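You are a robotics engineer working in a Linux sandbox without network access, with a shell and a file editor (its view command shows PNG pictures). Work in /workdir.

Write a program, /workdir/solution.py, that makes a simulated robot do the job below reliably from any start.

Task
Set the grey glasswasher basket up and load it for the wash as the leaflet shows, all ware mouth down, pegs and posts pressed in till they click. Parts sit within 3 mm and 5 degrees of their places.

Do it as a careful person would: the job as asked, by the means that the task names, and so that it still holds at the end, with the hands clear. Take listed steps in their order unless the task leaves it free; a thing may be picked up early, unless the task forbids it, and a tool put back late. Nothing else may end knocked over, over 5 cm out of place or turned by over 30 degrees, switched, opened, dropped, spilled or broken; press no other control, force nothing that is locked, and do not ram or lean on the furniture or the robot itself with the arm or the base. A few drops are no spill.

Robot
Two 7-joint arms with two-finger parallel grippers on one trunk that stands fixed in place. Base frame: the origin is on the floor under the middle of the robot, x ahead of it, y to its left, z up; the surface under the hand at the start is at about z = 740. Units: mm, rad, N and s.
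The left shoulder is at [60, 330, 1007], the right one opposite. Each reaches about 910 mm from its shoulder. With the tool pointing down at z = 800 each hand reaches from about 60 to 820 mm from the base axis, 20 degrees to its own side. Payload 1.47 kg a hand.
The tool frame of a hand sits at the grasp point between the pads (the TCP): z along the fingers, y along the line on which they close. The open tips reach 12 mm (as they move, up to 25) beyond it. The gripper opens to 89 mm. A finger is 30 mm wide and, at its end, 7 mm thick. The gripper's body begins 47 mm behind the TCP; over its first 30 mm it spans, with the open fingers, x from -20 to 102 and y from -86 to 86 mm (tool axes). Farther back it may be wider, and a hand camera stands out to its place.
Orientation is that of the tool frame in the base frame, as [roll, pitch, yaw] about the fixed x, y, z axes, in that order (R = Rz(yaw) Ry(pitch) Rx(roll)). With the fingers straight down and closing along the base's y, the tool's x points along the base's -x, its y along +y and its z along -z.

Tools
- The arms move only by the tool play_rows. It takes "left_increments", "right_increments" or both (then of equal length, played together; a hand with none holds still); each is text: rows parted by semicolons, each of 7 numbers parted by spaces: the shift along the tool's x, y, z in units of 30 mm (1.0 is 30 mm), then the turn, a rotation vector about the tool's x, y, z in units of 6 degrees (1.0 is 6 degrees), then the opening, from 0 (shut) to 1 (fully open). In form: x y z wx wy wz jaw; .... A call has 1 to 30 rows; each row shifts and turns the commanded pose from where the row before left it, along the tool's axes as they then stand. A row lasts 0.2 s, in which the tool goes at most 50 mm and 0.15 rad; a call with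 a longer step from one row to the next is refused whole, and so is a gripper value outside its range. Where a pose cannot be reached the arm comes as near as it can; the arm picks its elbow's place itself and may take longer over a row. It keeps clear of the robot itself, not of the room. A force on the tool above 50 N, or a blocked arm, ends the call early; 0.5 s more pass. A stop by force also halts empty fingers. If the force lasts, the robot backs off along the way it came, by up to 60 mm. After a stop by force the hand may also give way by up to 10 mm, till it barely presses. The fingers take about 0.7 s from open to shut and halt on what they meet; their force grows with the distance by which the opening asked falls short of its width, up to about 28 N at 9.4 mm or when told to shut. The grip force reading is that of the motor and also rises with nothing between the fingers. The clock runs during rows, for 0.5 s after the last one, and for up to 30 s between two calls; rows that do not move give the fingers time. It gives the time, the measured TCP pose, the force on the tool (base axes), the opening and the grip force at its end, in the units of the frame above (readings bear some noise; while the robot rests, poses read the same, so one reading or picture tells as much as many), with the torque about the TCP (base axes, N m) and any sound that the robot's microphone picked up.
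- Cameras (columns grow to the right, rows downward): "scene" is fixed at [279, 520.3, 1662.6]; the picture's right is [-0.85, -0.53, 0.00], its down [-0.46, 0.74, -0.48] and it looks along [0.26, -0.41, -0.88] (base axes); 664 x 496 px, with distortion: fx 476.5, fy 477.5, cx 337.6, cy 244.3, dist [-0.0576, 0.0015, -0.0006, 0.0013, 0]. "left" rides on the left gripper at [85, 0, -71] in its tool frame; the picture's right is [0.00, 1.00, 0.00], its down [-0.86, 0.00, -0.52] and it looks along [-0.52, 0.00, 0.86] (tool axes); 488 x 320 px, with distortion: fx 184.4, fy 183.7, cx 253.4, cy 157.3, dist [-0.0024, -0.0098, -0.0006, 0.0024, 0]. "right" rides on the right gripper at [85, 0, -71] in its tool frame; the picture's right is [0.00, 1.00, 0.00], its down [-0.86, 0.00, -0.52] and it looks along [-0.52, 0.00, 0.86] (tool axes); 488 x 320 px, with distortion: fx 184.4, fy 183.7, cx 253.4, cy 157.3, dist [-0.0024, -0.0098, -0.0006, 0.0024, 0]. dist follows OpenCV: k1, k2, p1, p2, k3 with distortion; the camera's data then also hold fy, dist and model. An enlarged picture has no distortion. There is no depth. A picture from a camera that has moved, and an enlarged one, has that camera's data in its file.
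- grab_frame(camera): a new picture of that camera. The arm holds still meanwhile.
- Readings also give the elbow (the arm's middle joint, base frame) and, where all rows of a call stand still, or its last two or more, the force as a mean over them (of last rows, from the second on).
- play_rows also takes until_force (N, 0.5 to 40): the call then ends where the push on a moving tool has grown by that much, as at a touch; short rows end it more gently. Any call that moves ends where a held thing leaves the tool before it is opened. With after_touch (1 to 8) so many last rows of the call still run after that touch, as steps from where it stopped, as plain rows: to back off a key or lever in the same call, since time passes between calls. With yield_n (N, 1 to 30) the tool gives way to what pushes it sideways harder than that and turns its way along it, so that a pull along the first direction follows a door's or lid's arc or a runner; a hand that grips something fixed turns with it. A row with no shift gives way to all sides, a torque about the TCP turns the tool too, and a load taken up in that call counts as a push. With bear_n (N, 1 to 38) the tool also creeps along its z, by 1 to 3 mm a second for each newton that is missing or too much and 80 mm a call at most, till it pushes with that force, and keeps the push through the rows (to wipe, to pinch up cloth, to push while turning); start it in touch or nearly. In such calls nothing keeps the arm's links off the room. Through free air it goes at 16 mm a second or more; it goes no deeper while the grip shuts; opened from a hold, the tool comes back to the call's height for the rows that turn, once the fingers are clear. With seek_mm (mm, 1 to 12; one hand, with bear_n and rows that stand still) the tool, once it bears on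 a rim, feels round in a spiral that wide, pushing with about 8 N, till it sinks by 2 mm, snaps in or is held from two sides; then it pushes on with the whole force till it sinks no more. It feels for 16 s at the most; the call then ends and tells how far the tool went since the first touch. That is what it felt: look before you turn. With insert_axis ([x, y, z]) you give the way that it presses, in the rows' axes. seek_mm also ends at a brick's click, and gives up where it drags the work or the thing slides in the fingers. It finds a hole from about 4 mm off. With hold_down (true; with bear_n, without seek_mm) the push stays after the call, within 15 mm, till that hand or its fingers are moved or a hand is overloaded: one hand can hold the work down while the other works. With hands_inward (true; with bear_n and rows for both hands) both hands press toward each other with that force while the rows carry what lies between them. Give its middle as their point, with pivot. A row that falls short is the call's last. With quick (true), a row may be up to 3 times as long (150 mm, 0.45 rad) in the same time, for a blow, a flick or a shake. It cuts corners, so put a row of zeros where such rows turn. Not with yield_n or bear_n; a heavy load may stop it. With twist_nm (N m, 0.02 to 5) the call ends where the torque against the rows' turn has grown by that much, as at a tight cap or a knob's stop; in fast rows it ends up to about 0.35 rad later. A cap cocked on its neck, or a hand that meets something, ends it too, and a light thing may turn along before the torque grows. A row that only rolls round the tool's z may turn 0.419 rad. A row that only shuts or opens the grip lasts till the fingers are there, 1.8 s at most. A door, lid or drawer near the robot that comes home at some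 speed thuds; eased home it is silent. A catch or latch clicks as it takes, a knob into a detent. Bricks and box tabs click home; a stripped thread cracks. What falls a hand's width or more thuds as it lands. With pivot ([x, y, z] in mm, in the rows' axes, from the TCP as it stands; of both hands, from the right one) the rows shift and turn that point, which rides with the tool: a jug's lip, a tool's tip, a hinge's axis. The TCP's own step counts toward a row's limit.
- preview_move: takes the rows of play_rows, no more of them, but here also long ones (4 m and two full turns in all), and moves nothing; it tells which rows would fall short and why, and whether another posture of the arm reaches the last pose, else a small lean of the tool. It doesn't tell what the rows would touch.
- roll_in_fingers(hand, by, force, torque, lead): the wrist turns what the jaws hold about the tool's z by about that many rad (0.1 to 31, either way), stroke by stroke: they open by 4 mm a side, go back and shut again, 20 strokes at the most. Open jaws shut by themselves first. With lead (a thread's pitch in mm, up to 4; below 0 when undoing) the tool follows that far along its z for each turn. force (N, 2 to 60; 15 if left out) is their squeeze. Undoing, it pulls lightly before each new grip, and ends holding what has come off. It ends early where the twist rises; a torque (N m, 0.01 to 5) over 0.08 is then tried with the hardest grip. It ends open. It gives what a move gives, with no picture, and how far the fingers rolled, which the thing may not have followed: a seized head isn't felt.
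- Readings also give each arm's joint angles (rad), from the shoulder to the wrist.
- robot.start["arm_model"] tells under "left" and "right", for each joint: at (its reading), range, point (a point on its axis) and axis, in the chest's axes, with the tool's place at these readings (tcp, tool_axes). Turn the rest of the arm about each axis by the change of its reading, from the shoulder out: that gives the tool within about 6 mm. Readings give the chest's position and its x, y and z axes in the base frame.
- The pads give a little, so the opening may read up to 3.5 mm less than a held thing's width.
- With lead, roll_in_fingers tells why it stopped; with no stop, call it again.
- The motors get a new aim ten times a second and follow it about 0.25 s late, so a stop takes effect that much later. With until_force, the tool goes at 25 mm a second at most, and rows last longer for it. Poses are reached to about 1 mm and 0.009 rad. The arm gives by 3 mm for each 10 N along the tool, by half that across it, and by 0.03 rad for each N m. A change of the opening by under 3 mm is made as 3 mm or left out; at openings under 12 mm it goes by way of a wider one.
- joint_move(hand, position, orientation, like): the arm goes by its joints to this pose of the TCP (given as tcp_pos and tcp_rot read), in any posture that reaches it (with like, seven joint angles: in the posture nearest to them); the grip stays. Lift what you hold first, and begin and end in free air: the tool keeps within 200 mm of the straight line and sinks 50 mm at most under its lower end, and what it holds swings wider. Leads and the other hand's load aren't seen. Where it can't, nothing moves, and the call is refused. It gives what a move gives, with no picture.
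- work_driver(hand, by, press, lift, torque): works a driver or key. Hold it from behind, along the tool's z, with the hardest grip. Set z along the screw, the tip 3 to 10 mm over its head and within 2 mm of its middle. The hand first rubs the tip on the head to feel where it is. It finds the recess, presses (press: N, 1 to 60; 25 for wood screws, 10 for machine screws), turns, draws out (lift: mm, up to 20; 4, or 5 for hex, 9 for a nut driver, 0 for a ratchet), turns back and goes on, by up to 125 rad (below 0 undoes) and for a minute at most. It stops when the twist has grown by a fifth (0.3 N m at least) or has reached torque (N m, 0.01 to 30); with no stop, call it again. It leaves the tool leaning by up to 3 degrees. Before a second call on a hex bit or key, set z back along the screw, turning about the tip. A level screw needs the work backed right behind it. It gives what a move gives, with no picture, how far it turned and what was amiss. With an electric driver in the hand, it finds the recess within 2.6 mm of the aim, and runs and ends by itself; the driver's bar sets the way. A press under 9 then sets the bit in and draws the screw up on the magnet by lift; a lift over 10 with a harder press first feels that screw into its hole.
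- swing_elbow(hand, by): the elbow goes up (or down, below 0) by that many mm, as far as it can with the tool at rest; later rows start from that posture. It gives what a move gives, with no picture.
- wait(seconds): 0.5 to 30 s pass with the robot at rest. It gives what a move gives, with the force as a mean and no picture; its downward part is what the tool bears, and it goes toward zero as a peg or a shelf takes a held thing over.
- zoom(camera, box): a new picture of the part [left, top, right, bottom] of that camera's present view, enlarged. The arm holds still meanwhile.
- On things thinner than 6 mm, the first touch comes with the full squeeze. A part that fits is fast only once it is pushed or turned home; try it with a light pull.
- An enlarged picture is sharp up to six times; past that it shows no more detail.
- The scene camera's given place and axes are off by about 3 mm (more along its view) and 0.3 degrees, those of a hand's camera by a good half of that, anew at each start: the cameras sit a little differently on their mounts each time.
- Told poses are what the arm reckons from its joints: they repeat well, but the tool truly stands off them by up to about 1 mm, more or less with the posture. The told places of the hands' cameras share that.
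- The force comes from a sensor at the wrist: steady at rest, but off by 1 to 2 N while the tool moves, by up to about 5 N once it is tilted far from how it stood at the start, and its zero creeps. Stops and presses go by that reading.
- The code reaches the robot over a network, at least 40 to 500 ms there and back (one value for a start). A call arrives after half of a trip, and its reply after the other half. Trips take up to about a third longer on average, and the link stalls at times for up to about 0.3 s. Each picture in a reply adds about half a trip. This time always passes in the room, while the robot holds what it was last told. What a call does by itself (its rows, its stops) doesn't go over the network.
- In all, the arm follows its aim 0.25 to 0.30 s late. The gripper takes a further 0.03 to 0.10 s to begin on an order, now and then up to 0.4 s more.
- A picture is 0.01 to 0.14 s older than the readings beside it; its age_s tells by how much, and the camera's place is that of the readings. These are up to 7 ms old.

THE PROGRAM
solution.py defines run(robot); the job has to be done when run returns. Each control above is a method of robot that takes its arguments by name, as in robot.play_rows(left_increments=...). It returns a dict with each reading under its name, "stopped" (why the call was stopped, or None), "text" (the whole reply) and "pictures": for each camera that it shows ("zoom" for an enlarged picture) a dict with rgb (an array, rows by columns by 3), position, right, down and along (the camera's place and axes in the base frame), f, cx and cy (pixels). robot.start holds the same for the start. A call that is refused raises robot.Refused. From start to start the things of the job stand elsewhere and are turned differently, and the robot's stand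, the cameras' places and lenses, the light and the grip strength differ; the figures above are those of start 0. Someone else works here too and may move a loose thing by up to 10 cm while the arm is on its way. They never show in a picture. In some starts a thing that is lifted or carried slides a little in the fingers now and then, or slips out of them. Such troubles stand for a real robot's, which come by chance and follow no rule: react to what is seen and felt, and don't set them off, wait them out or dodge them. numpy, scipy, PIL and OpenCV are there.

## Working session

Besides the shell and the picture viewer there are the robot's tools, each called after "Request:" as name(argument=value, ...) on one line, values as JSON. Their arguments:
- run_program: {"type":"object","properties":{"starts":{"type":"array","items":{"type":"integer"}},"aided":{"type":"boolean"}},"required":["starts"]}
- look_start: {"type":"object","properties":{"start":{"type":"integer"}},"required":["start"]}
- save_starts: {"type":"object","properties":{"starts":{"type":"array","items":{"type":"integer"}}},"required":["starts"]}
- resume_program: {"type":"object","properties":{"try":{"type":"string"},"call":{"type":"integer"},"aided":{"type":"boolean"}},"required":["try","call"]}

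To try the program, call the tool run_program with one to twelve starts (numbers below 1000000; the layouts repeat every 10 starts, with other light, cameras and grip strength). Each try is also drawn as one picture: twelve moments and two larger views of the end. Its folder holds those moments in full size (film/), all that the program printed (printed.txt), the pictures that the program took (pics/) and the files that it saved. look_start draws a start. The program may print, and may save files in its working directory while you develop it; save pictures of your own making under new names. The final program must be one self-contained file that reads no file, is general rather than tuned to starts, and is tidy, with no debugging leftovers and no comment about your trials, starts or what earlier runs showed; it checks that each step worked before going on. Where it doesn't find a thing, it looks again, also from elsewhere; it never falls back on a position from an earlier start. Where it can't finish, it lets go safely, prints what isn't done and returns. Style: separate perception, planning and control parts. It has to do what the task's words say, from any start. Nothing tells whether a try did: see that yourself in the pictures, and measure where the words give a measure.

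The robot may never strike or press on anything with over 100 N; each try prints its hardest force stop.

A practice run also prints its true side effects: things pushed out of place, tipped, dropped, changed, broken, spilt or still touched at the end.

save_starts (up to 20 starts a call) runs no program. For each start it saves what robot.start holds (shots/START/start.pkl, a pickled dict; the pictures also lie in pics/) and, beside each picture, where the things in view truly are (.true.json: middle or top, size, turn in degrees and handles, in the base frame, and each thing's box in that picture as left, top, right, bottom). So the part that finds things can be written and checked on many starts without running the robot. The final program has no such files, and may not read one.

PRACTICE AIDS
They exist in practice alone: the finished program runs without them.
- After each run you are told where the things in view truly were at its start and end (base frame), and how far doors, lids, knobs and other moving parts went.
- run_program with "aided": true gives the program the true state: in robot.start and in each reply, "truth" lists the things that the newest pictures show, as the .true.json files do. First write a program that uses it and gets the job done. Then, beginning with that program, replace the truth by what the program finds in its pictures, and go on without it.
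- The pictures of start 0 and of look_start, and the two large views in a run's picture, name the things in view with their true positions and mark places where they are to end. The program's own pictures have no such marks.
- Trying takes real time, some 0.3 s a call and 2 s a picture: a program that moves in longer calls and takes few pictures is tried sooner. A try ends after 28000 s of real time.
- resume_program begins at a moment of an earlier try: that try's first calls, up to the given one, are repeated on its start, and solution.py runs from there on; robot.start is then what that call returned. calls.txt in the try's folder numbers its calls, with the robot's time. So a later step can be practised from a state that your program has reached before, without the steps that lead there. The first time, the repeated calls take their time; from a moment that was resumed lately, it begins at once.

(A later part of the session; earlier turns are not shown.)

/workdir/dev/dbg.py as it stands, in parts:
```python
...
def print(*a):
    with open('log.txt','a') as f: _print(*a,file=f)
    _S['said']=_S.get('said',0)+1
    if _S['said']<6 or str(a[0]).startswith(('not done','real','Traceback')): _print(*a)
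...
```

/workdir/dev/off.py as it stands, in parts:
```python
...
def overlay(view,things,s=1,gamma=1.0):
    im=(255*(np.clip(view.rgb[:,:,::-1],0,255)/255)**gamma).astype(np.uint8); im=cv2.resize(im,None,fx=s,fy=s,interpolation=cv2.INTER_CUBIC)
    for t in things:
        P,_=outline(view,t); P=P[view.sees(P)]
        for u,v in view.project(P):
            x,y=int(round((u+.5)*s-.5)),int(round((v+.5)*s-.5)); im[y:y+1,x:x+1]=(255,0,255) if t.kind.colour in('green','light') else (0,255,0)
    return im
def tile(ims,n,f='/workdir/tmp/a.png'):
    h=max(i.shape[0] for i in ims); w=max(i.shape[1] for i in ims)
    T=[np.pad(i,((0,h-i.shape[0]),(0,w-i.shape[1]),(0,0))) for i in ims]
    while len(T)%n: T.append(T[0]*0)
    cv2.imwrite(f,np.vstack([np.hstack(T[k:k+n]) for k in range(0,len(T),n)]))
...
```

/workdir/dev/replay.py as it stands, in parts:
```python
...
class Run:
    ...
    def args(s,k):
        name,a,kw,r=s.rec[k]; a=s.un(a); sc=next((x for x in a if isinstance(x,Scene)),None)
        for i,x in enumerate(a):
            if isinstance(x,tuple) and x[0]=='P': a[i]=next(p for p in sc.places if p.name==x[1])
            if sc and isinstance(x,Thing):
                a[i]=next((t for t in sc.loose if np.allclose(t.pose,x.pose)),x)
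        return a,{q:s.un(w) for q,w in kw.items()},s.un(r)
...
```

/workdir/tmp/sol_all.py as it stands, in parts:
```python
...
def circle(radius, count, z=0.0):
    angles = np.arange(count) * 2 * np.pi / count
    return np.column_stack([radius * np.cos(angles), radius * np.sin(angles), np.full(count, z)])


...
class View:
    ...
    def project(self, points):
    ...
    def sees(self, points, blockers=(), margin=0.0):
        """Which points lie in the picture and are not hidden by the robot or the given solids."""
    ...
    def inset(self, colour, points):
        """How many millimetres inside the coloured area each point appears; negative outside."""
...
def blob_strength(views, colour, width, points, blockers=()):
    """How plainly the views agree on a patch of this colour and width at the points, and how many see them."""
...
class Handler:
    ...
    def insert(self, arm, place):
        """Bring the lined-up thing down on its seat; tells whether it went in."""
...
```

View /workdir/tmp/a.png

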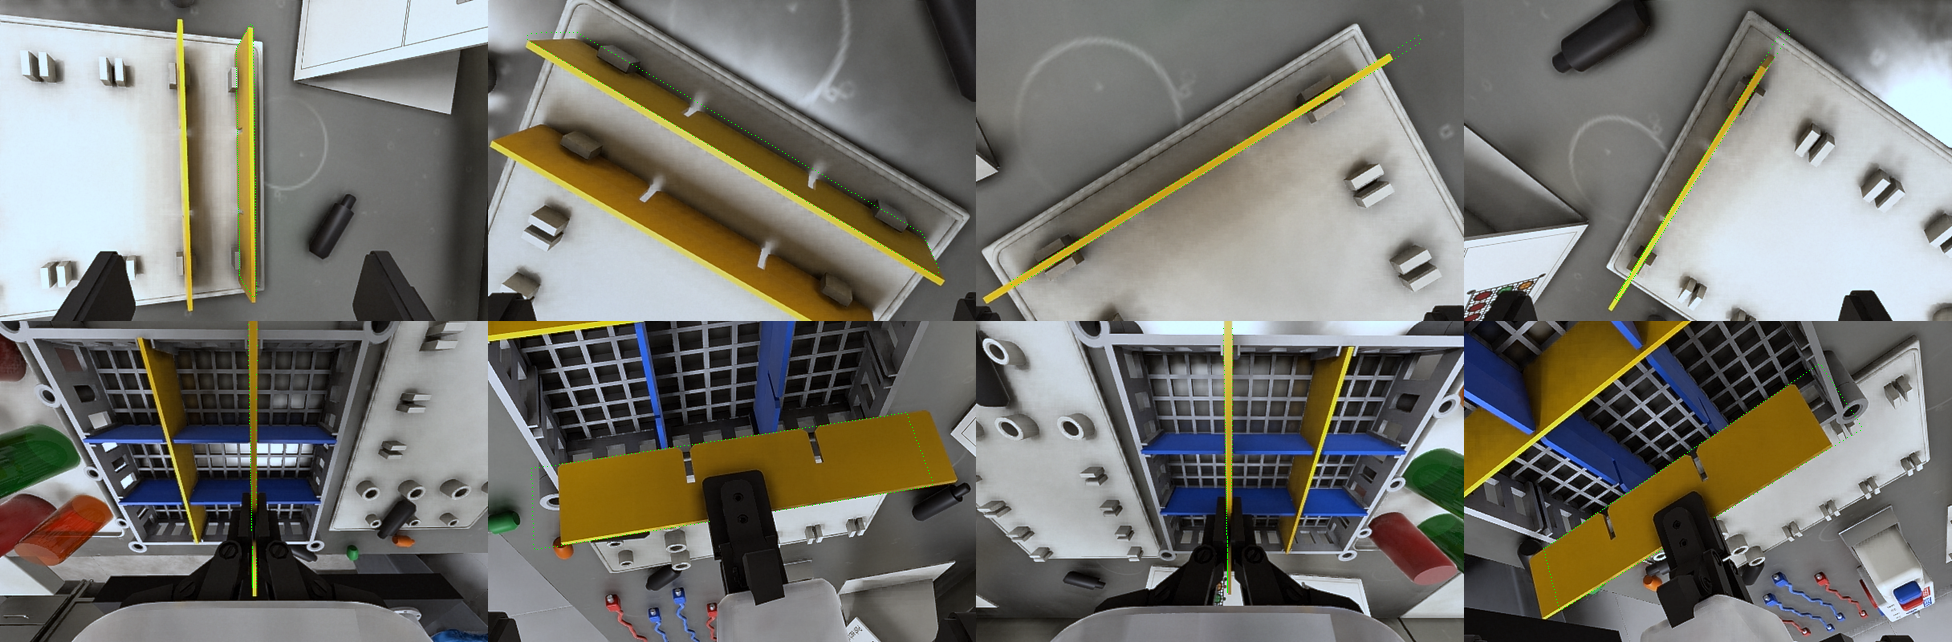

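```bash
cd /workdir && for r in 50 52 56 59; do echo "=== $r"; grep "post" runs/021_start$r/log.txt | grep -v "register\|support\|fit r\|refit_spigot\|laid_flat" | sed 's/  */ /g' | grep "find_round\|inspect\|survey\|^near\|^far\|measure\|look_round" | cut -c1-330 | head -42; done
```

```text
=== 50
[ 25 #21] > survey [long divider cross divider red peg green peg orange peg post]
[ 52 #40] find_round r36 post [v13 v15 v17 v19 v21 v22] [-459.31 235.69] -> [<post [ 434.8 -135.5 759. ] ax[ 0.98 -0.18 -0. ] yaw79.7 s0.94> <post [359.6 -36.9 752.9] ax[0.56 0.82 0.01] yaw-34.4 s0.85> <post [467.4 -20.5 749.8] ax[ 0.99 0.09 -0.07] yaw95.2 s0.71> <post [ 625.2 -145.9 752.8] ax[ 0.04 -1. 0. ] yaw2.4 s0.69> <post 
[ 991 #723] find_round r276 post [v162 v163] [ 34.95 154.95] -> [<post [336.9 44.1 746.1] ax[-0.01 1. -0.01] yaw0.3 s0.47>] (2s)
[ 1098 #783] find_round r303 post [v177 v178] [-172.95 -52.95] -> [<post [ 460.5 -147.3 708.6] ax[-0.44 0.11 0.89] yaw-33.1 s0.50> <post [370.6 -21.8 746.5] ax[-0.49 -0.74 0.46] yaw-27.1 s0.45>] 
[ 1204 #841] find_round r329 post [v192 v193] [-246.63 -126.63] -> [<post [ 435.1 -141.2 761. ] ax[ 0.98 -0.18 -0.03] yaw79.2 s0.87> <post [370.3 -63. 757.6] ax[-0.33 -0.79 -0.52] yaw-21.3 s0.63> <post [ 337.5 -220.5 747.3] ax[-0.02 1. -0.09] yaw1.2 s0.49>] (2s)
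[ 1827 #1201] > inspect <post [ 435.1 -141.3 761.1] ax[ 0.98 -0.17 -0.02] yaw79.9 s1.00>
[ 1838 #1207] find_round r504 post [v292 v293] [-206.04 -86.04] -> [<post [ 435.2 -140.4 759.8] ax[ 0.98 -0.18 -0.07] yaw79.3 s0.94>] (4s)
[ 1915 #1253] measure far left post [v303 v304] -> None ERR [ 0.18 -0.12 -1.18] 1.2mm 0.1deg s0.98 clicks 4 
[ 1920 #1255] > inspect <post [359.6 -36.9 753. ] ax[0.56 0.82 0.01] yaw-34.5 s0.85>
[ 1931 #1260] find_round r526 post [v305 v306] [-73.79 46.21] -> [<post [359.2 -37.6 751.8] ax[ 0.56 0.83 -0.01] yaw-34.2 s0.87> <post [307.1 -13.6 746.8] ax[ 0.12 -0. 0.99] yaw-2.3 s0.46> <post [353.9 -13.5 809.8] ax[-0.1 -0. -0.99] yaw0.7 s0.44> <post [362.6 -26.2 813.7] ax[-0.1 -0.01 -0.99] yaw-3.7 s0.42>] (2s)
[ 2021 #1309] measure far right post [v316 v317] -> None ERR [-0.02 -0.63 -0.88] 1.0mm 0.4deg s0.95 clicks 5 
[ 2027 #1311] > inspect <post [ 625.3 -146. 752.8] ax[ 0.04 -1. 0.01] yaw2.4 s0.70>
[ 2037 #1316] find_round r549 post [v318 v319] [-233.98 -113.98] 9 -> [<post [568.5 -64.2 767.2] ax[ 0.08 -0.94 0.33] yaw4.2 s0.51>] 
[ 2037 #1316] > survey [post] 0
[ 2068 #1332] find_round r554 post [v320 v321 v322 v323 v324 v325] [-459.31 235.69] 9 -> [<post [666.2 161.7 774.8] ax[ 0.12 0.95 -0.28] yaw-5.7 s0.77> <post [667.7 55.9 768.5] ax[ 0.04 -0.97 0.22] yaw1.9 s0.76> <post [664.7 58.4 751.5] ax[ 0.05 -0.97 0.23] yaw3.5 s0.74> <post [505.7 -10.7 736.5] ax[-0.98 -0.1 0.15] yaw-84.2 s0.
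[ 2068 #1332] > inspect <post [832.4 247.2 775.2] ax[-0.34 -0.88 0.34] yaw-18.8 s0.53>
[ 2081 #1336] find_round r560 post [v326 v327] 9 -> [] 
[ 2081 #1336] > survey [post] 1
[ 2119 #1359] find_round r564 post [-459.31 660.69] 9 -> [<post [ 826.6 -206.1 751.3] ax[-0.52 -0.85 -0.06] yaw-31.7 s0.98> <post [646. 222.9 739. ] ax[-0.02 -0.02 1. ] yaw2.5 s0.61> <post [488.8 221.6 762.8] ax[-0.88 0.03 -0.47] yaw20.5 s0.54>] (12s)
[ 2119 #1359] find_round r567 post [-459.31 660.69] 9 -> [<post [653.2 129.1 755.2] ax[-0.23 -0.95 -0.22] yaw-12.7 s0.64> <post [460.8 -19.3 787.8] ax[-0.24 0.06 -0.97] yaw6.7 s0.62> <post [553.5 118.2 781. ] ax[ 0.45 -0.85 0.28] yaw25.3 s0.61> <post [645.8 223.2 738.9] ax[-0.02 -0.02 1. ] yaw1.8 s0.60> <post [622.9 205.6 730.9]
[ 2119 #1359] > inspect <post [ 826.6 -206.1 751.3] ax[-0.52 -0.85 -0.06] yaw-31.7 s0.98>
[ 2156 #1364] find_round r568 post [v338 v339] [-289.91 -169.91] 9 -> [<post [ 827.6 -206.6 749.2] ax[-0.56 -0.83 -0.01] yaw-34.1 s0.90>] 
[ 2240 #1411] measure near left post [v349 v350] -> None ERR [-0.07 0.29 -1.36] 1.4mm 0.1deg s1.00 clicks 6 
[ 2245 #1413] > survey [post] 0
[ 2273 #1429] find_round r590 post [v351 v352 v353 v354 v355 v356] [-459.31 235.69] 6 -> [<post [662.9 166.4 759.7] ax[0.22 0.97 0.02] yaw-12.7 s0.72> <post [504.4 -11.7 740.3] ax[-0.99 -0.07 0.11] yaw-85.9 s0.68> <post [832.5 246.1 774.5] ax[-0.35 -0.86 0.37] yaw-18.3 s0.56>] (3s)
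[ 2273 #1429] > survey [post] 1
[ 2317 #1453] find_round r594 post [-459.31 660.69] 6 -> [<post [646.4 222.8 739.1] ax[-0.03 -0.01 1. ] yaw-3.9 s0.60> <post [499.4 222. 750.6] ax[-0.99 -0.05 -0.09] yaw-27.2 s0.55> <post [440.7 16.3 750.5] ax[ 0.32 -0.92 0.25] yaw18.0 s0.45>] (6s)
[ 2317 #1453] find_round r597 post [-459.31 660.69] 6 -> [<post [623. 221.2 746.6] ax[ 1. 0.08 -0. ] yaw-85.5 s0.67> <post [465.5 228.3 772.8] ax[-0.16 -0.44 -0.89] yaw-0.9 s0.59> <post [582.5 197.3 720.6] ax[0.42 0.23 0.88] yaw1.0 s0.49> <post [641.3 200.3 727.1] ax[0.16 0.05 0.99] yaw2.2 s0.49>] (20s)
[ 2317 #1453] > survey [post] 2
[ 2378 #1476] find_round r598 post [-459.31 660.69] 6 -> [<post [487.3 220.6 738.3] ax[-1. 0.06 0.02] yaw86.7 s0.62> <post [514.5 219.3 753.4] ax[ 0.92 -0.12 -0.38] yaw4.2 s0.58> <post [668. 173.3 741.2] ax[0.07 0.99 0.14] yaw-3.8 s0.56> <post [634.9 221.9 739.5] ax[0.22 0.01 0.97] yaw-2.0 s0.54> <post [667.4 20.5 756.5] ax[ 0.0
[ 2378 #1476] find_round r604 post [-459.31 660.69] 6 -> [<post [669.6 -22.2 804.8] ax[-0.03 0.35 0.94] yaw9.4 s0.56> <post [663.5 177.1 733.9] ax[-0.44 0.6 0.67] yaw14.2 s0.52> <post [451.8 232.2 713.5] ax[-0.05 -0.18 0.98] yaw1.0 s0.48> <post [598.5 205.4 720.6] ax[ 0.16 -0.32 0.93] yaw0.7 s0.48> <post [ 350.2 -250.5 776.7] ax
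[ 2378 #1476] > inspect <post [ 350.2 -250.5 776.7] ax[0.11 0.93 0.36] yaw-10.7 s0.40>
[ 2419 #1481] find_round r605 post [v377 v378] [-284.61 -164.61] 6 -> [<post [ 297.2 -250.1 794. ] ax[-0.04 0.04 -1. ] yaw-2.1 s0.46>] 
near right post: no post is to be found
[ 2419 #1481] > survey [post] 0
[ 2450 #1497] find_round r609 post [v379 v380 v381 v382 v383 v384] [-459.31 235.69] 6 -> [<post [671.6 214.9 752.7] ax[-0.01 -0.8 0.61] yaw-0.1 s0.75> <post [454. -16.7 747.9] ax[ 0.99 0.06 -0.1 ] yaw-86.7 s0.71> <post [668.7 43.3 769.6] ax[ 0.19 -0.8 0.57] yaw10.3 s0.61> <post [833.1 246.4 774. ] ax[-0.36 -0.86 0.38] yaw-19.4 s
[ 2450 #1497] > inspect <post [668.1 39.7 764.9] ax[ 0.2 -0.73 0.66] yaw7.0 s0.66>
[ 2465 #1501] find_round r614 post [v385 v386] [-40.64 79.36] 6 -> [<post [667.9 12.1 755.4] ax[0.01 1. 0.05] yaw-0.6 s0.52>] 
[ 2465 #1501] > survey [post] 1
[ 2508 #1525] find_round r619 post [-459.31 660.69] 6 -> [<post [622.7 220.8 749.3] ax[ 0.99 0.1 -0.07] yaw-84.4 s0.63> <post [500.4 224.4 753.2] ax[-1. -0.04 -0.08] yaw-30.2 s0.45>] (9s)
[ 2508 #1525] find_round r621 post [-459.31 660.69] 6 -> [<post [649.5 200.1 791.2] ax[-0.1 0.17 -0.98] yaw2.4 s0.61> <post [552.8 118.1 781. ] ax[ 0.46 -0.84 0.29] yaw25.6 s0.61> <post [455.9 205.4 723.6] ax[0.19 0.45 0.87] yaw-5.1 s0.55> <post [600.3 205.5 735.3] ax[-0.04 -0.09 0.99] yaw-0.4 s0.46>] (19s)
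[ 2508 #1525] > survey [post] 2
=== 52
[ 42 #25] > survey [long divider cross divider red peg green peg orange peg post]
[ 67 #41] find_round r39 post [v16 v18 v20 v21 v22 v23] [-608.61 86.39] -> [<post [ 754.4 -394.1 751.1] ax[ 0.96 0.29 -0.01] yaw-71.9 s0.98> <post [ 464.9 -277.3 759.8] ax[-0.59 -0.81 -0. ] yaw-36.0 s0.92> <post [ 593.9 -355.1 750.7] ax[-0.03 1. 0.04] yaw1.2 s0.75> <post [664.4 15.8 773.2] ax[ 0.1 0.92 -0.39] yaw-5.7 s0.66> <pos
[ 393 #187] find_round r114 post [v68 v69] [-467.99 -347.99] -> [<post [ 301.6 -366.4 788.7] ax[-0.91 0.39 0.17] yaw77.6 s0.42>] (2s)
[ 456 #208] find_round r128 post [v71 v72] [-367.17 -247.17] -> [] 
[ 557 #259] find_round r151 post [v82 v83] [-313.3 -193.3] -> [<post [ 301. -353.5 775. ] ax[0.24 0.89 0.38] yaw-15.0 s0.45>] (2s)
[ 668 #314] find_round r174 post [v95 v96] [-528.89 -408.89] -> [] (2s)
[ 721 #336] find_round r186 post [v98 v99] [-367.65 -247.65] -> [<post [ 747.1 -319. 750.7] ax[-0.53 -0.85 -0.03] yaw-32.1 s0.93>] 
[ 1348 #690] > inspect <post [ 754.4 -394.1 751.1] ax[ 0.96 0.29 -0.01] yaw-71.9 s0.98>
[ 1360 #696] find_round r349 post [v196 v197] [-445.91 -325.91] -> [<post [ 754.3 -395.4 751.6] ax[ 0.96 0.29 -0. ] yaw-72.8 s0.93> <post [ 749.9 -319.8 747.4] ax[-0.52 -0.85 -0.06] yaw-31.8 s0.58>] 
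far left post: the post is no longer where it was
[ 1369 #699] > look_round <post [ 754.4 -395.5 751.3] ax[0.95 0.3 0. ] yaw-72.8 s0.94>
[ 1381 #706] find_round r358 post [v199 v200 v201] [-522.21 -252.21] -> [<post [ 720.7 -446.9 752. ] ax[ 0.73 0.69 -0.01] yaw-46.7 s0.86> <post [ 746.2 -318.9 751.8] ax[-0.54 -0.84 0.01] yaw-32.7 s0.83>] (2s)
[ 1381 #706] find_round r361 post [v199 v200 v201] [-522.21 -252.21] -> [<post [ 745.5 -321. 738.9] ax[-0.51 -0.71 0.49] yaw-22.3 s0.52> <post [ 756.2 -424.1 734.5] ax[-0.77 -0.26 0.59] yaw-35.6 s0.50>] (2s)
[ 1381 #706] > inspect <post [ 464.9 -277.3 759.8] ax[-0.59 -0.81 -0. ] yaw-36.0 s0.92>
[ 1393 #710] find_round r363 post [v202 v203] [-359.93 -239.93] -> [<post [ 464.6 -278.6 759.8] ax[-0.58 -0.81 0. ] yaw-35.8 s0.82> <post [ 387.2 -200.4 770.2] ax[ 0.37 -0.84 0.4 ] yaw18.4 s0.46> <post [ 342.4 -340.1 783.6] ax[ 0.93 -0.26 0.24] yaw73.8 s0.43> <post [ 402.9 -404.9 785.5] ax[-0. 1. 0.02] yaw0.1 s0.41>] (2s)
[ 1496 #757] measure far left post [v213 v214] -> None ERR [-0.66 0.56 -1.26] 1.5mm 0.3deg s0.95 clicks 4 
[ 1505 #760] > inspect <post [ 720.7 -446.9 752. ] ax[ 0.73 0.69 -0.01] yaw-46.7 s0.86>
[ 1517 #765] find_round r386 post [v215 v216] [-487.68 -367.68] -> [<post [ 721.6 -446.5 752. ] ax[ 0.72 0.68 -0.08] yaw-45.8 s0.92> <post [ 761.7 -332.1 792.6] ax[-0.63 -0.71 -0.32] yaw-41.9 s0.51>] (3s)
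[ 1607 #811] measure far right post [v226 v227] -> None ERR [ 0.52 -0.51 -0.64] 0.7mm 0.8deg s0.83 clicks 5 
[ 1612 #813] > inspect <post [ 746.2 -318.9 751.8] ax[-0.54 -0.84 0.01] yaw-32.6 s0.83>
[ 1624 #818] find_round r409 post [v228 v229] [-402.47 -282.47] 9 -> [<post [ 747.3 -318.2 751.7] ax[-0.53 -0.85 -0.02] yaw-31.9 s0.86>] 
[ 1702 #863] measure near left post [v239 v240] -> None ERR [-0.46 0.36 -1.45] 1.5mm 0.6deg s0.99 clicks 6 
[ 1707 #865] > inspect <post [ 593.9 -355.1 750.7] ax[-0.03 1. 0.04] yaw1.2 s0.75>
[ 1720 #870] find_round r432 post [v241 v242] [-387.14 -267.14] 6 -> [] 
[ 1720 #870] > survey [post] 0
[ 1740 #882] find_round r436 post [v243 v244 v245 v246 v247 v248] [-608.61 86.39] 6 -> [<post [ 440.9 -145.8 783.5] ax[ 0.07 0.27 -0.96] yaw-1.7 s0.77> <post [537.8 87. 763.5] ax[-0.98 -0.05 0.17] yaw179.6 s0.70> <post [670.9 22.4 754.5] ax[-0.09 0.93 -0.37] yaw6.4 s0.58> <post [ 453.9 -180.6 781. ] ax[0.91 0.21 0.37] yaw-40.5 s
[ 1740 #882] > inspect <post [537.2 87.3 762.9] ax[-0.97 -0.08 0.24] yaw151.5 s0.71>
[ 1761 #889] find_round r441 post [v249 v250] [ 25.15 145.15] 6 -> [<post [450.7 77.4 735.6] ax[-0.15 -0.07 0.99] yaw-1.7 s0.52> <post [496.7 78.8 733.8] ax[ 0.04 -0.06 1. ] yaw-0.5 s0.47> <post [593.4 88.7 787.9] ax[-1. -0.01 0.09] yaw-169.0 s0.47> <post [531.7 74.4 789.6] ax[ 0.06 -0.1 -0.99] yaw3.1 s0.43>] 
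[ 1761 #889] > inspect <post [ 453.9 -180.6 781. ] ax[0.91 0.21 0.37] yaw-40.5 s0.54>
[ 1774 #894] find_round r446 post [v251 v252] [-234.81 -114.81] 6 -> [<post [ 538.8 -175.3 796.9] ax[-0.99 -0. -0.17] yaw-90.2 s0.40>] 
[ 1774 #894] > survey [post] 1
[ 1821 #918] find_round r450 post [-608.61 511.39] 6 -> [<post [493.3 79.1 763.5] ax[ 1. -0.04 0.07] yaw-157.8 s0.49> <post [671.9 72.9 741.1] ax[-0.87 0.2 0.45] yaw55.2 s0.46> <post [465.8 50. 769.1] ax[-0.27 0.9 -0.35] yaw13.6 s0.45>] (18s)
[ 1821 #918] find_round r451 post [-608.61 511.39] 6 -> [<post [467.1 74.1 771. ] ax[-0.47 0.14 -0.87] yaw10.8 s0.51> <post [611. 71.4 750.8] ax[ 0.87 -0.48 0.07] yaw60.7 s0.50> <post [666. 70.9 728.9] ax[-0.47 0.26 0.85] yaw11.3 s0.47> <post [432.5 56.1 826.2] ax[ 0.05 0.15 -0.99] yaw3.0 s0.46>] (40s)
[ 1821 #918] > survey [post] 2
[ 1890 #942] find_round r452 post [-608.61 511.39] 6 -> [<post [509. 68. 742.6] ax[0.93 0.12 0.35] yaw-53.6 s0.62> <post [667.8 17.8 762.1] ax[ 0.05 0.94 -0.34] yaw-3.0 s0.58> <post [464. 76.9 781.5] ax[ 0.07 0.12 -0.99] yaw-0.6 s0.48> <post [641.7 89.2 755.7] ax[ 0.13 -0.97 -0.2 ] yaw8.2 s0.44> <post [347.4 74.7 765.5] ax[-0.04
[ 1890 #942] find_round r455 post [-608.61 511.39] 6 -> [<post [446.5 70.4 707.3] ax[0.06 0.05 1. ] yaw3.0 s0.73> <post [628. 51.7 758.9] ax[ 0.94 0.2 -0.27] yaw0.0 s0.58> <post [351.2 92.1 774.9] ax[-0.28 0.69 -0.67] yaw8.9 s0.47> <post [ 672.4 -154.4 795.8] ax[-0.04 -0.37 0.93] yaw-4.2 s0.40>] (23s)
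[ 1890 #942] > inspect <post [351.2 92.1 774.9] ax[-0.28 0.69 -0.67] yaw8.9 s0.47>
[ 1921 #946] find_round r456 post [v273 v274] [ 51.37 171.37] 6 -> [] (3s)
near right post: no post is to be found
[ 1921 #946] > survey [post] 0
[ 1945 #959] find_round r460 post [v275 v276 v277 v278 v279 v280] [-608.61 86.39] 6 -> [<post [ 667.4 -143.8 774.8] ax[ 0.01 0.98 -0.18] yaw-0.5 s0.73> <post [671.1 57.6 767.4] ax[-0.01 -0.91 0.41] yaw2.1 s0.69> <post [ 482.1 -161.7 738.2] ax[-0.93 -0.2 0.32] yaw-55.5 s0.68> <post [ 528.2 -170.2 749.4] ax[ 0.9 0.33 -0.28] yaw-55
[ 1945 #959] > survey [post] 1
=== 56
[ 30 #21] > survey [long divider cross divider red peg green peg orange peg post]
[ 60 #39] find_round r36 post [v13 v15 v17 v19 v21 v22] [-509.73 185.27] -> [<post [ 302.8 -219.6 748.8] ax[0.97 0.14 0.21] yaw-153.5 s0.79> <post [ 294.5 -313.3 746.8] ax[ 0.61 -0.79 0.07] yaw36.4 s0.70> <post [ 545.4 -276.1 754.3] ax[ 0.01 -1. -0.07] yaw1.0 s0.65> <post [624.4 -66.6 749.1] ax[-0.17 0.96 -0.22] yaw8.3 s0.62> <p
[ 387 #204] find_round r125 post [v72 v73] [-379.77 -259.77] -> [<post [ 328.5 -402.3 750.2] ax[ 0.55 0.83 -0.07] yaw-32.4 s0.95> <post [ 294. -312. 751.] ax[ 0.58 -0.81 -0.01] yaw35.7 s0.77> <post [ 259.3 -303.2 787.8] ax[0.91 0.41 0.11] yaw-65.6 s0.50> <post [ 353.3 -214. 790.9] ax[ 0.02 -1. 0.03] yaw0.8 s0.41> <post [ 299.4 -
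[ 474 #229] find_round r141 post [v75 v76] [-267.54 -147.54] -> [] 
[ 591 #283] find_round r165 post [v88 v89] [-128.19 -8.19] -> [<post [274.8 -25. 776.1] ax[ 0.42 -0.85 0.31] yaw23.3 s0.56> <post [240. -30.8 746.9] ax[ 1. 0.08 -0.02] yaw117.0 s0.53> <post [398.8 -57. 755. ] ax[ 0.22 -0.92 0.34] yaw12.0 s0.47> <post [262.5 -59.9 752.3] ax[0.91 0.17 0.38] yaw-40.9 s0.44>] (2s)
[ 635 #298] find_round r179 post [v94 v95] [-127.82 -7.82] -> [<post [275.3 -16.9 743.4] ax[-0.95 -0.2 -0.23] yaw-23.5 s0.67> <post [300.5 -11.3 764.4] ax[0.11 0.02 0.99] yaw5.0 s0.51> <post [415.7 -56.7 737.1] ax[-0.69 0.53 0.49] yaw36.8 s0.42>] (3s)
[ 681 #312] find_round r194 post [v100 v101] [-127.95 -7.95] -> [<post [269.1 -18.4 719.4] ax[-0.42 -0.07 0.9 ] yaw6.3 s0.57> <post [431.1 -54.5 753. ] ax[-0.97 0.18 -0.14] yaw79.8 s0.41>] 
[ 786 #365] find_round r218 post [v113 v114] [-106.49 13.51] -> [<post [403.1 -88.2 754.7] ax[-0.02 0.9 0.44] yaw0.9 s0.61> <post [251.3 5.1 739.1] ax[ 0.76 -0.6 0.25] yaw44.5 s0.50> <post [298.8 -78.1 797.7] ax[-0.04 1. -0.05] yaw2.5 s0.49>] (7s)
[ 1519 #760] > inspect <post [ 328.5 -402.3 750.2] ax[ 0.55 0.83 -0.07] yaw-32.4 s0.95>
[ 1532 #765] find_round r399 post [v225 v226] [-439.07 -319.07] -> [<post [ 328.5 -402. 750.9] ax[0.55 0.84 0. ] yaw-33.2 s0.86> <post [ 292.9 -311.8 750. ] ax[ 0.59 -0.81 -0. ] yaw36.4 s0.81> <post [ 295.9 -395.6 791. ] ax[-0. 1. 0.01] yaw0.0 s0.48> <post [ 261.3 -316.7 784.2] ax[ 0.92 -0.39 0.09] yaw67.1 s0.48>] (2s)
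[ 1628 #810] measure far left post [v236 v237] -> None ERR [ 0.05 -0.66 -0.54] 0.6mm 0.7deg s0.95 clicks 4 
[ 1634 #812] > inspect <post [ 293. -311.9 750.1] ax[ 0.59 -0.81 -0. ] yaw36.4 s0.82>
[ 1650 #817] find_round r423 post [v238 v239] [-394.4 -274.4] -> [<post [ 293.8 -312.2 751.1] ax[ 0.59 -0.81 -0.01] yaw36.0 s0.72> <post [ 271.2 -280.1 792.2] ax[ 0.06 -1. 0.03] yaw3.4 s0.55> <post [ 251.6 -264.5 765.5] ax[ 0.12 -0.99 0.09] yaw6.7 s0.55>] (3s)
[ 1757 #864] measure far right post [v249 v250] -> None ERR [ 0.22 -0.07 -0.55] 0.6mm 0.2deg s0.95 clicks 5 
[ 1763 #866] > inspect <post [ 302.8 -219.6 748.8] ax[0.97 0.14 0.21] yaw-153.5 s0.79>
[ 1773 #871] find_round r449 post [v251 v252] [-275.66 -155.66] 9 -> [<post [ 302. -219.2 750.2] ax[0.97 0.15 0.21] yaw-80.1 s0.97> <post [ 268.8 -207.6 719.2] ax[-0.01 -0.04 1. ] yaw-1.7 s0.42>] (2s)
[ 1882 #922] measure near left post [v264 v265] -> None ERR [-1.26 -0.29 -1.1 ] 1.6mm 0.2deg s1.00 clicks 6 
[ 1889 #924] > inspect <post [ 545.4 -276.1 754.3] ax[ 0.01 -1. -0.07] yaw1.0 s0.65>
[ 1899 #929] find_round r476 post [v266 v267] [-364.04 -244.04] 6 -> [] 
[ 1899 #929] > survey [post] 0
[ 1933 #944] find_round r480 post [v268 v269 v270 v271 v272 v273] [-509.73 185.27] 6 -> [<post [392.1 -55. 783.7] ax[ 0.11 -0.06 -0.99] yaw-0.7 s0.83> <post [620.6 -49.7 762.7] ax[0.03 0.98 0.2 ] yaw-1.6 s0.70> <post [624. 155.3 761. ] ax[-0.12 -0.97 0.2 ] yaw-6.7 s0.64> <post [785.3 217. 785.4] ax[-0.23 -0.97 0.12] yaw-12.9 s0.
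[ 1933 #944] > inspect <post [785.5 217.2 785.2] ax[-0.22 -0.97 -0.04] yaw-12.8 s0.64>
[ 1946 #948] find_round r486 post [v274 v275] 6 -> [<post [870.2 248.8 734.4] ax[-0.89 -0.37 0.28] yaw-53.9 s0.46> <post [791.4 213.9 776. ] ax[-0.38 -0.87 0.32] yaw-21.4 s0.41>] 
[ 1946 #948] > inspect <post [467.5 188.5 764.1] ax[-0.97 0.1 -0.24] yaw72.2 s0.58>
[ 1958 #952] find_round r490 post [v276 v277] 6 -> [<post [410. 182.7 735.7] ax[0. 0.02 1. ] yaw-7.0 s0.50> <post [420.8 189.1 814.9] ax[ 0.11 0.06 -0.99] yaw-4.1 s0.45> <post [487.8 171.6 745.2] ax[-0.05 0.1 0.99] yaw-5.9 s0.45>] (3s)
[ 1958 #952] > survey [post] 1
[ 2004 #975] find_round r494 post [-509.73 610.27] 6 -> [<post [452. 167. 742.4] ax[-0.84 0.31 0.44] yaw41.1 s0.51> <post [621.6 129.6 750.3] ax[ 0.04 1. -0.07] yaw-2.5 s0.49> <post [600.4 175.1 777. ] ax[-0.08 0.3 -0.95] yaw-4.6 s0.45>] (7s)
[ 2004 #975] find_round r496 post [-509.73 610.27] 6 -> [<post [401.5 170.5 725.7] ax[0.41 0.14 0.9 ] yaw-0.9 s0.67> <post [604.4 145.5 785.9] ax[-0.2 0.22 -0.95] yaw0.3 s0.63> <post [596.1 182.1 771. ] ax[ 0.55 -0.09 -0.83] yaw-0.1 s0.47> <post [549.1 160.5 730.4] ax[ 0.02 -0.05 1. ] yaw0.5 s0.45>] (21s)
[ 2004 #975] > survey [post] 2
[ 2070 #997] find_round r497 post [-509.73 610.27] 6 -> [<post [398.4 175.4 730.1] ax[ 0.13 -0.02 0.99] yaw3.3 s0.58> <post [585.9 171.6 733.3] ax[ 0.27 -0.02 0.96] yaw1.9 s0.54> <post [ 310.1 -115. 792.3] ax[-0.27 0.82 -0.5 ] yaw17.1 s0.41>] (9s)
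[ 2070 #997] find_round r500 post [-509.73 610.27] 6 -> [<post [544.6 133.3 768.3] ax[ 0.25 0.64 -0.73] yaw-11.5 s0.51> <post [274.4 151.1 856.7] ax[0.17 0.95 0.26] yaw-5.4 s0.49> <post [238.7 338. 816.5] ax[0.66 0.17 0.73] yaw1.7 s0.46> <post [416. 164.5 730.1] ax[-0.46 0.43 0.78] yaw5.2 s0.45>] (35s)
[ 2070 #997] > inspect <post [274.4 151.1 856.7] ax[0.17 0.95 0.26] yaw-5.4 s0.49>
[ 2106 #1001] find_round r501 post [v298 v299] 6 -> [<post [338.1 144.4 747.7] ax[ 0.7 -0.68 -0.24] yaw41.2 s0.85>] 
[ 2106 #1001] > inspect <post [238.7 338. 816.5] ax[0.66 0.17 0.73] yaw1.7 s0.46>
[ 2116 #1005] find_round r506 post [v300 v301] 6 -> [] 
[ 2116 #1005] > inspect <post [ 310.1 -115. 792.3] ax[-0.27 0.82 -0.5 ] yaw17.1 s0.41>
[ 2131 #1011] find_round r510 post [v302 v303] [-151.89 -31.89] 6 -> [<post [215.5 -61.6 769.2] ax[ 0.63 -0.58 0.52] yaw34.3 s0.48> <post [252.6 14. 791.1] ax[ 0.04 -1. 0.03] yaw2.2 s0.43>] (2s)
near right post: no post is to be found
[ 2131 #1011] > survey [post] 0
[ 2168 #1026] find_round r514 post [v304 v305 v306 v307 v308 v309] [-509.73 185.27] 6 -> [<post [619.7 159.9 725.4] ax[0.06 0.02 1. ] yaw-1.2 s0.70> <post [785.4 217.1 784.9] ax[-0.23 -0.97 0.12] yaw-12.6 s0.64> <post [428.8 192.3 758.3] ax[ 0.92 -0.17 0.35] yaw58.0 s0.58> <post [404. -80. 785.7] ax[0.96 0.15 0.23] yaw-57.8 s0.5
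[ 2168 #1026] > survey [post] 1
[ 2218 #1049] find_round r519 post [-509.73 610.27] 6 -> [<post [332.1 151.4 751.6] ax[ 0.68 -0.73 -0.02] yaw42.9 s0.79> <post [401.6 177.2 745.4] ax[ 0.92 -0.31 -0.24] yaw71.2 s0.59> <post [531.9 158.4 742.1] ax[0.87 0.34 0.35] yaw-59.2 s0.54> <post [455.4 175.4 771.4] ax[-0.97 0.14 -0.19] yaw45.8 s0.49> <post [601.3 184. 726.2
=== 59
[ 29 #21] > survey [long divider cross divider red peg green peg orange peg post]
[ 58 #39] find_round r35 post [v13 v15 v17 v19 v21 v22] [-558.97 136.03] -> [<post [ 510.4 -326.8 763.9] ax[-0.01 0. 1. ] yaw5.5 s0.99> <post [367.5 -25.1 749.1] ax[0.98 0.17 0.04] yaw-76.1 s0.93> <post [ 621.7 -312.9 758.6] ax[-0.09 0.99 -0.07] yaw6.3 s0.74> <post [683.5 -57.3 752.8] ax[ 0.94 -0.33 -0. ] yaw70.8 s0.71> <post [ 
[ 331 #160] find_round r100 post [v54 v55] [-190.1 -70.1] -> [<post [734.8 -76.6 751.6] ax[-0.94 0.33 0. ] yaw70.8 s0.96> <post [670.2 -61.2 763.6] ax[ 0.02 -0.97 -0.23] yaw2.6 s0.50>] 
[ 388 #183] find_round r114 post [v57 v58] [-357.22 -237.22] -> [<post [ 741.6 -229.9 743.1] ax[ 0.11 -0.99 0.09] yaw6.1 s0.58>] 
[ 494 #239] find_round r139 post [v70 v71] [-324.79 -204.79] -> [<post [ 360.7 -320.3 817. ] ax[-0.02 0.01 -1. ] yaw2.4 s0.50> <post [ 327.4 -220.7 796.2] ax[-0.94 0.11 -0.33] yaw35.4 s0.41>] (2s)
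[ 608 #292] find_round r162 post [v83 v84] [-511.7 -391.7] -> [<post [ 367.7 -501.8 768.4] ax[0.84 0.06 0.54] yaw0.3 s0.52>] (2s)
[ 1269 #635] > inspect <post [ 510.4 -326.8 763.9] ax[-0.01 0. 1. ] yaw5.5 s0.99>
[ 1280 #640] find_round r332 post [v179 v180] [-386.76 -266.76] -> [<post [ 507.9 -327.1 764.1] ax[0.01 0. 1. ] yaw1.7 s1.00>] 
[ 1349 #682] measure far left post [v190 v191] -> None ERR [ 0.08 0.53 -0.8 ] 0.9mm 0.4deg s0.89 clicks 4 
[ 1354 #684] > inspect <post [734.8 -76.6 751.6] ax[-0.94 0.33 0. ] yaw70.8 s0.96>
[ 1365 #689] find_round r356 post [v192 v193] [-127.3 -7.3] -> [<post [735.2 -77. 749.4] ax[-0.94 0.34 0.02] yaw69.4 s0.94> <post [672.6 -52.3 758.4] ax[ 0.07 -0.95 0.31] yaw2.6 s0.54> <post [ 632. -102. 751.3] ax[ 0.98 -0.2 0.03] yaw81.8 s0.49> <post [679.7 -83.2 786.7] ax[-0.07 0.97 -0.25] yaw4.6 s0.45>] (3s)
[ 1448 #734] measure far right post [v203 v204] -> None ERR [ 0.43 -0.21 -0.83] 0.9mm 0.6deg s0.89 clicks 5 
[ 1452 #736] > inspect <post [367.5 -25.1 749.1] ax[0.98 0.17 0.04] yaw-76.1 s0.93>
[ 1467 #742] find_round r379 post [v205 v206] [-80.45 39.55] 9 -> [<post [366.8 -26.4 751.8] ax[ 0.98 0.18 -0.06] yaw-79.8 s0.95> <post [284. 11.1 771. ] ax[ 0.97 -0.23 -0.06] yaw76.8 s0.43>] (5s)
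[ 1560 #788] measure near left post [v216 v217] -> None ERR [-0.16 0.33 -0.36] 0.4mm 0.4deg s0.90 clicks 6 
[ 1566 #790] > inspect <post [ 659.5 -200.8 755.1] ax[ 0.13 -0.99 -0.01] yaw8.0 s0.68>
[ 1574 #795] find_round r402 post [v218 v219] [-288.58 -168.58] 6 -> [] 
[ 1574 #795] > survey [post] 0
[ 1607 #810] find_round r406 post [v220 v221 v222 v223 v224 v225] [-558.97 136.03] 6 -> [<post [667.2 -68.4 722.2] ax[0.07 0.13 0.99] yaw1.5 s0.78> <post [670. 82.2 773. ] ax[-0.05 0.86 -0.5 ] yaw3.0 s0.77> <post [442.2 103.6 781.5] ax[ 0.05 0.29 -0.96] yaw-5.3 s0.68> <post [467.7 143.8 752.2] ax[ 0.93 -0.11 0.34] yaw67.8 s0.66>
[ 1607 #810] > inspect <post [504.2 146.8 748.1] ax[-1. -0.08 0.03] yaw96.0 s0.69>
[ 1621 #814] find_round r412 post [v226 v227] [ 84.55 204.55] 6 -> [<post [508. 122.8 753.2] ax[0.99 0.08 0.1 ] yaw-85.0 s0.60> <post [461.4 123.5 780.3] ax[ 0.05 -0.14 -0.99] yaw0.9 s0.47> <post [492.4 141.9 792.1] ax[0.99 0.06 0.14] yaw37.0 s0.41>] (2s)
[ 1621 #814] > survey [post] 1
[ 1665 #837] find_round r417 post [-558.97 561.03] 6 -> [<post [442.4 -73.4 761.2] ax[ 0.23 -0.93 -0.28] yaw14.1 s0.53> <post [607.1 77.8 766.3] ax[-0. 0.98 -0.2 ] yaw-0.5 s0.50> <post [448.4 127.8 746.6] ax[ 0.84 -0.27 0.46] yaw49.0 s0.49> <post [631.8 125.1 738.9] ax[ 0.99 -0.02 0.14] yaw75.9 s0.49> <post [821.5 43.4 777.1] ax
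[ 1665 #837] find_round r419 post [-558.97 561.03] 6 -> [<post [668.4 122.4 735.5] ax[-0.52 0.28 0.81] yaw13.3 s0.56> <post [494. 113.1 733.3] ax[-0.6 0.3 0.74] yaw19.4 s0.54> <post [819.1 40.6 777.1] ax[-0.34 -0.69 0.64] yaw-14.4 s0.53> <post [653. 99. 784.8] ax[-0.06 0.3 -0.95] yaw3.2 s0.43>] (38s)
[ 1665 #837] > inspect <post [819.1 40.6 777.1] ax[-0.34 -0.69 0.64] yaw-14.4 s0.53>
[ 1699 #841] find_round r420 post [v238 v239] [-38.6 81.4] 6 -> [<post [825.2 -22.1 766.1] ax[-0.41 0.84 0.35] yaw22.1 s0.47>] 
[ 1699 #841] > survey [post] 2
[ 1739 #863] find_round r424 post [-558.97 561.03] 6 -> [<post [499.2 117.2 728.9] ax[-0.94 0.11 0.34] yaw83.2 s0.61> <post [359.1 127.1 794.4] ax[-0.24 0.78 -0.58] yaw14.9 s0.54> <post [341.2 163.6 751.4] ax[ 0.18 -0.88 0.44] yaw9.7 s0.49>] (13s)
[ 1739 #863] find_round r427 post [-558.97 561.03] 6 -> [<post [448.3 121.6 707.1] ax[0.05 0.08 1. ] yaw-2.4 s0.74> <post [350.2 156. 771.9] ax[ 0.33 -0.49 0.81] yaw6.8 s0.57> <post [670.7 99.8 764.3] ax[-0.75 0.03 0.67] yaw4.6 s0.56> <post [ 673.4 -115. 834.7] ax[ 0.13 0.14 -0.98] yaw2.2 s0.44> <post [350.9 129.9 770.2] ax[-0.3
[ 1739 #863] > inspect <post [350.2 156. 771.9] ax[ 0.33 -0.49 0.81] yaw6.8 s0.57>
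[ 1777 #867] find_round r428 post [v250 v251] [ 82.39 202.39] 6 -> [<post [322.6 76.8 774.6] ax[0.91 0.26 0.33] yaw-57.6 s0.47>] 
near right post: no post is to be found
[ 1777 #867] > survey [post] 0
[ 1805 #881] find_round r432 post [v252 v253 v254 v255 v256 v257] [-558.97 136.03] 6 -> [<post [671.6 113.1 752.4] ax[-0.08 -0.89 0.44] yaw-3.7 s0.81> <post [667.7 -35.4 765.4] ax[ 0.06 -1. 0.01] yaw3.7 s0.76> <post [450.3 101.5 722. ] ax[-0.15 0.07 0.98] yaw-1.4 s0.72> <post [ 451.6 -120.8 753.9] ax[0.91 0.16 0.37] yaw-60.1 s0.
[ 1805 #881] > survey [post] 1
[ 1853 #904] find_round r438 post [-558.97 561.03] 6 -> [<post [389.6 78.2 751.3] ax[-0.99 -0.15 0.04] yaw-80.9 s0.75> <post [488.8 114.2 739.1] ax[-0.94 0.29 0.18] yaw66.8 s0.62> <post [633. 126.3 746.7] ax[ 1. -0.03 -0.07] yaw88.6 s0.57> <post [820.6 39.7 773.6] ax[-0.33 -0.89 0.3 ] yaw-17.4 s0.49> <post [607.5 79.1 767.1] ax[
[ 1853 #904] find_round r442 post [-558.97 561.03] 6 -> [<post [648.9 120.5 728.6] ax[-0.08 0.31 0.95] yaw-1.1 s0.59> <post [654.8 101.1 765.9] ax[-0.46 -0.33 -0.82] yaw-9.1 s0.59> <post [447.5 122.7 729.8] ax[0.5 0.13 0.86] yaw-11.2 s0.56> <post [810.9 1.5 773.8] ax[-0.16 0.39 0.91] yaw2.1 s0.52>] (29s)
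[ 1853 #904] > inspect <post [389.6 78.2 751.3] ax[-0.99 -0.15 0.04] yaw-80.9 s0.75>
[ 1893 #909] find_round r443 post [v268 v269] [ 14.09 134.09] 6 -> [<post [388.6 75.2 746.9] ax[-0.99 -0.14 -0. ] yaw-82.8 s0.65>] (3s)
[ 2008 #961] measure near right post [v281 v282] -> None ERR [-0.2 -0.01 -1.03] 1.1mm 0.2deg s0.98 clicks 7 
```

```bash
cd /workdir && cat > tmp/t2.py <<'E'
import sys; sys.path.insert(0,'/workdir/dev')
from replay import *
ims=[]
for name,ks,p in (('021_start50',(36,590),(483,-328,751)),('021_start52',(39,436),(556,-496,751))):
  R=Run(name)
  for k in ks:
    a,kw,r=R.args(k); views=a[1]; p=np.array(p,float)
    n=0
    for v in views:
        if v.sees(p[None])[0] and n<4:
            im=overlay(v,[],1); u=v.project(p); cv2.circle(im,(int(u[0]),int(u[1])),28,(0,255,0),1); ims.append(im); n+=1
            print(name,k,v.n,'inset',v.inset('dark',p[None]),'blob',blob_strength([v],'dark',22,p[None]))
    while len(ims)%4: ims.append(ims[0]*0)
tile(ims,4)
E
python tmp/t2.py
```

```text
021_start50 36 15 inset [12.88] blob (array([0.1]), array([1]))
021_start50 36 17 inset [10.78] blob (array([0.38]), array([1]))
021_start50 36 19 inset [11.89] blob (array([0.94]), array([1]))
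021_start50 590 352 inset [12.26] blob (array([0.09]), array([1]))
021_start50 590 353 inset [11.13] blob (array([0.39]), array([1]))
021_start50 590 354 inset [12.45] blob (array([0.91]), array([1]))
021_start52 39 18 inset [-2.99] blob (array([0.03]), array([1]))
021_start52 39 20 inset [10.13] blob (array([0.31]), array([1]))
021_start52 39 21 inset [8.97] blob (array([0.82]), array([1]))
021_start52 436 245 inset [12.25] blob (array([0.12]), array([1]))
021_start52 436 246 inset [8.25] blob (array([0.83]), array([1]))
021_start52 436 247 inset [11.58] blob (array([0.49]), array([1]))
```

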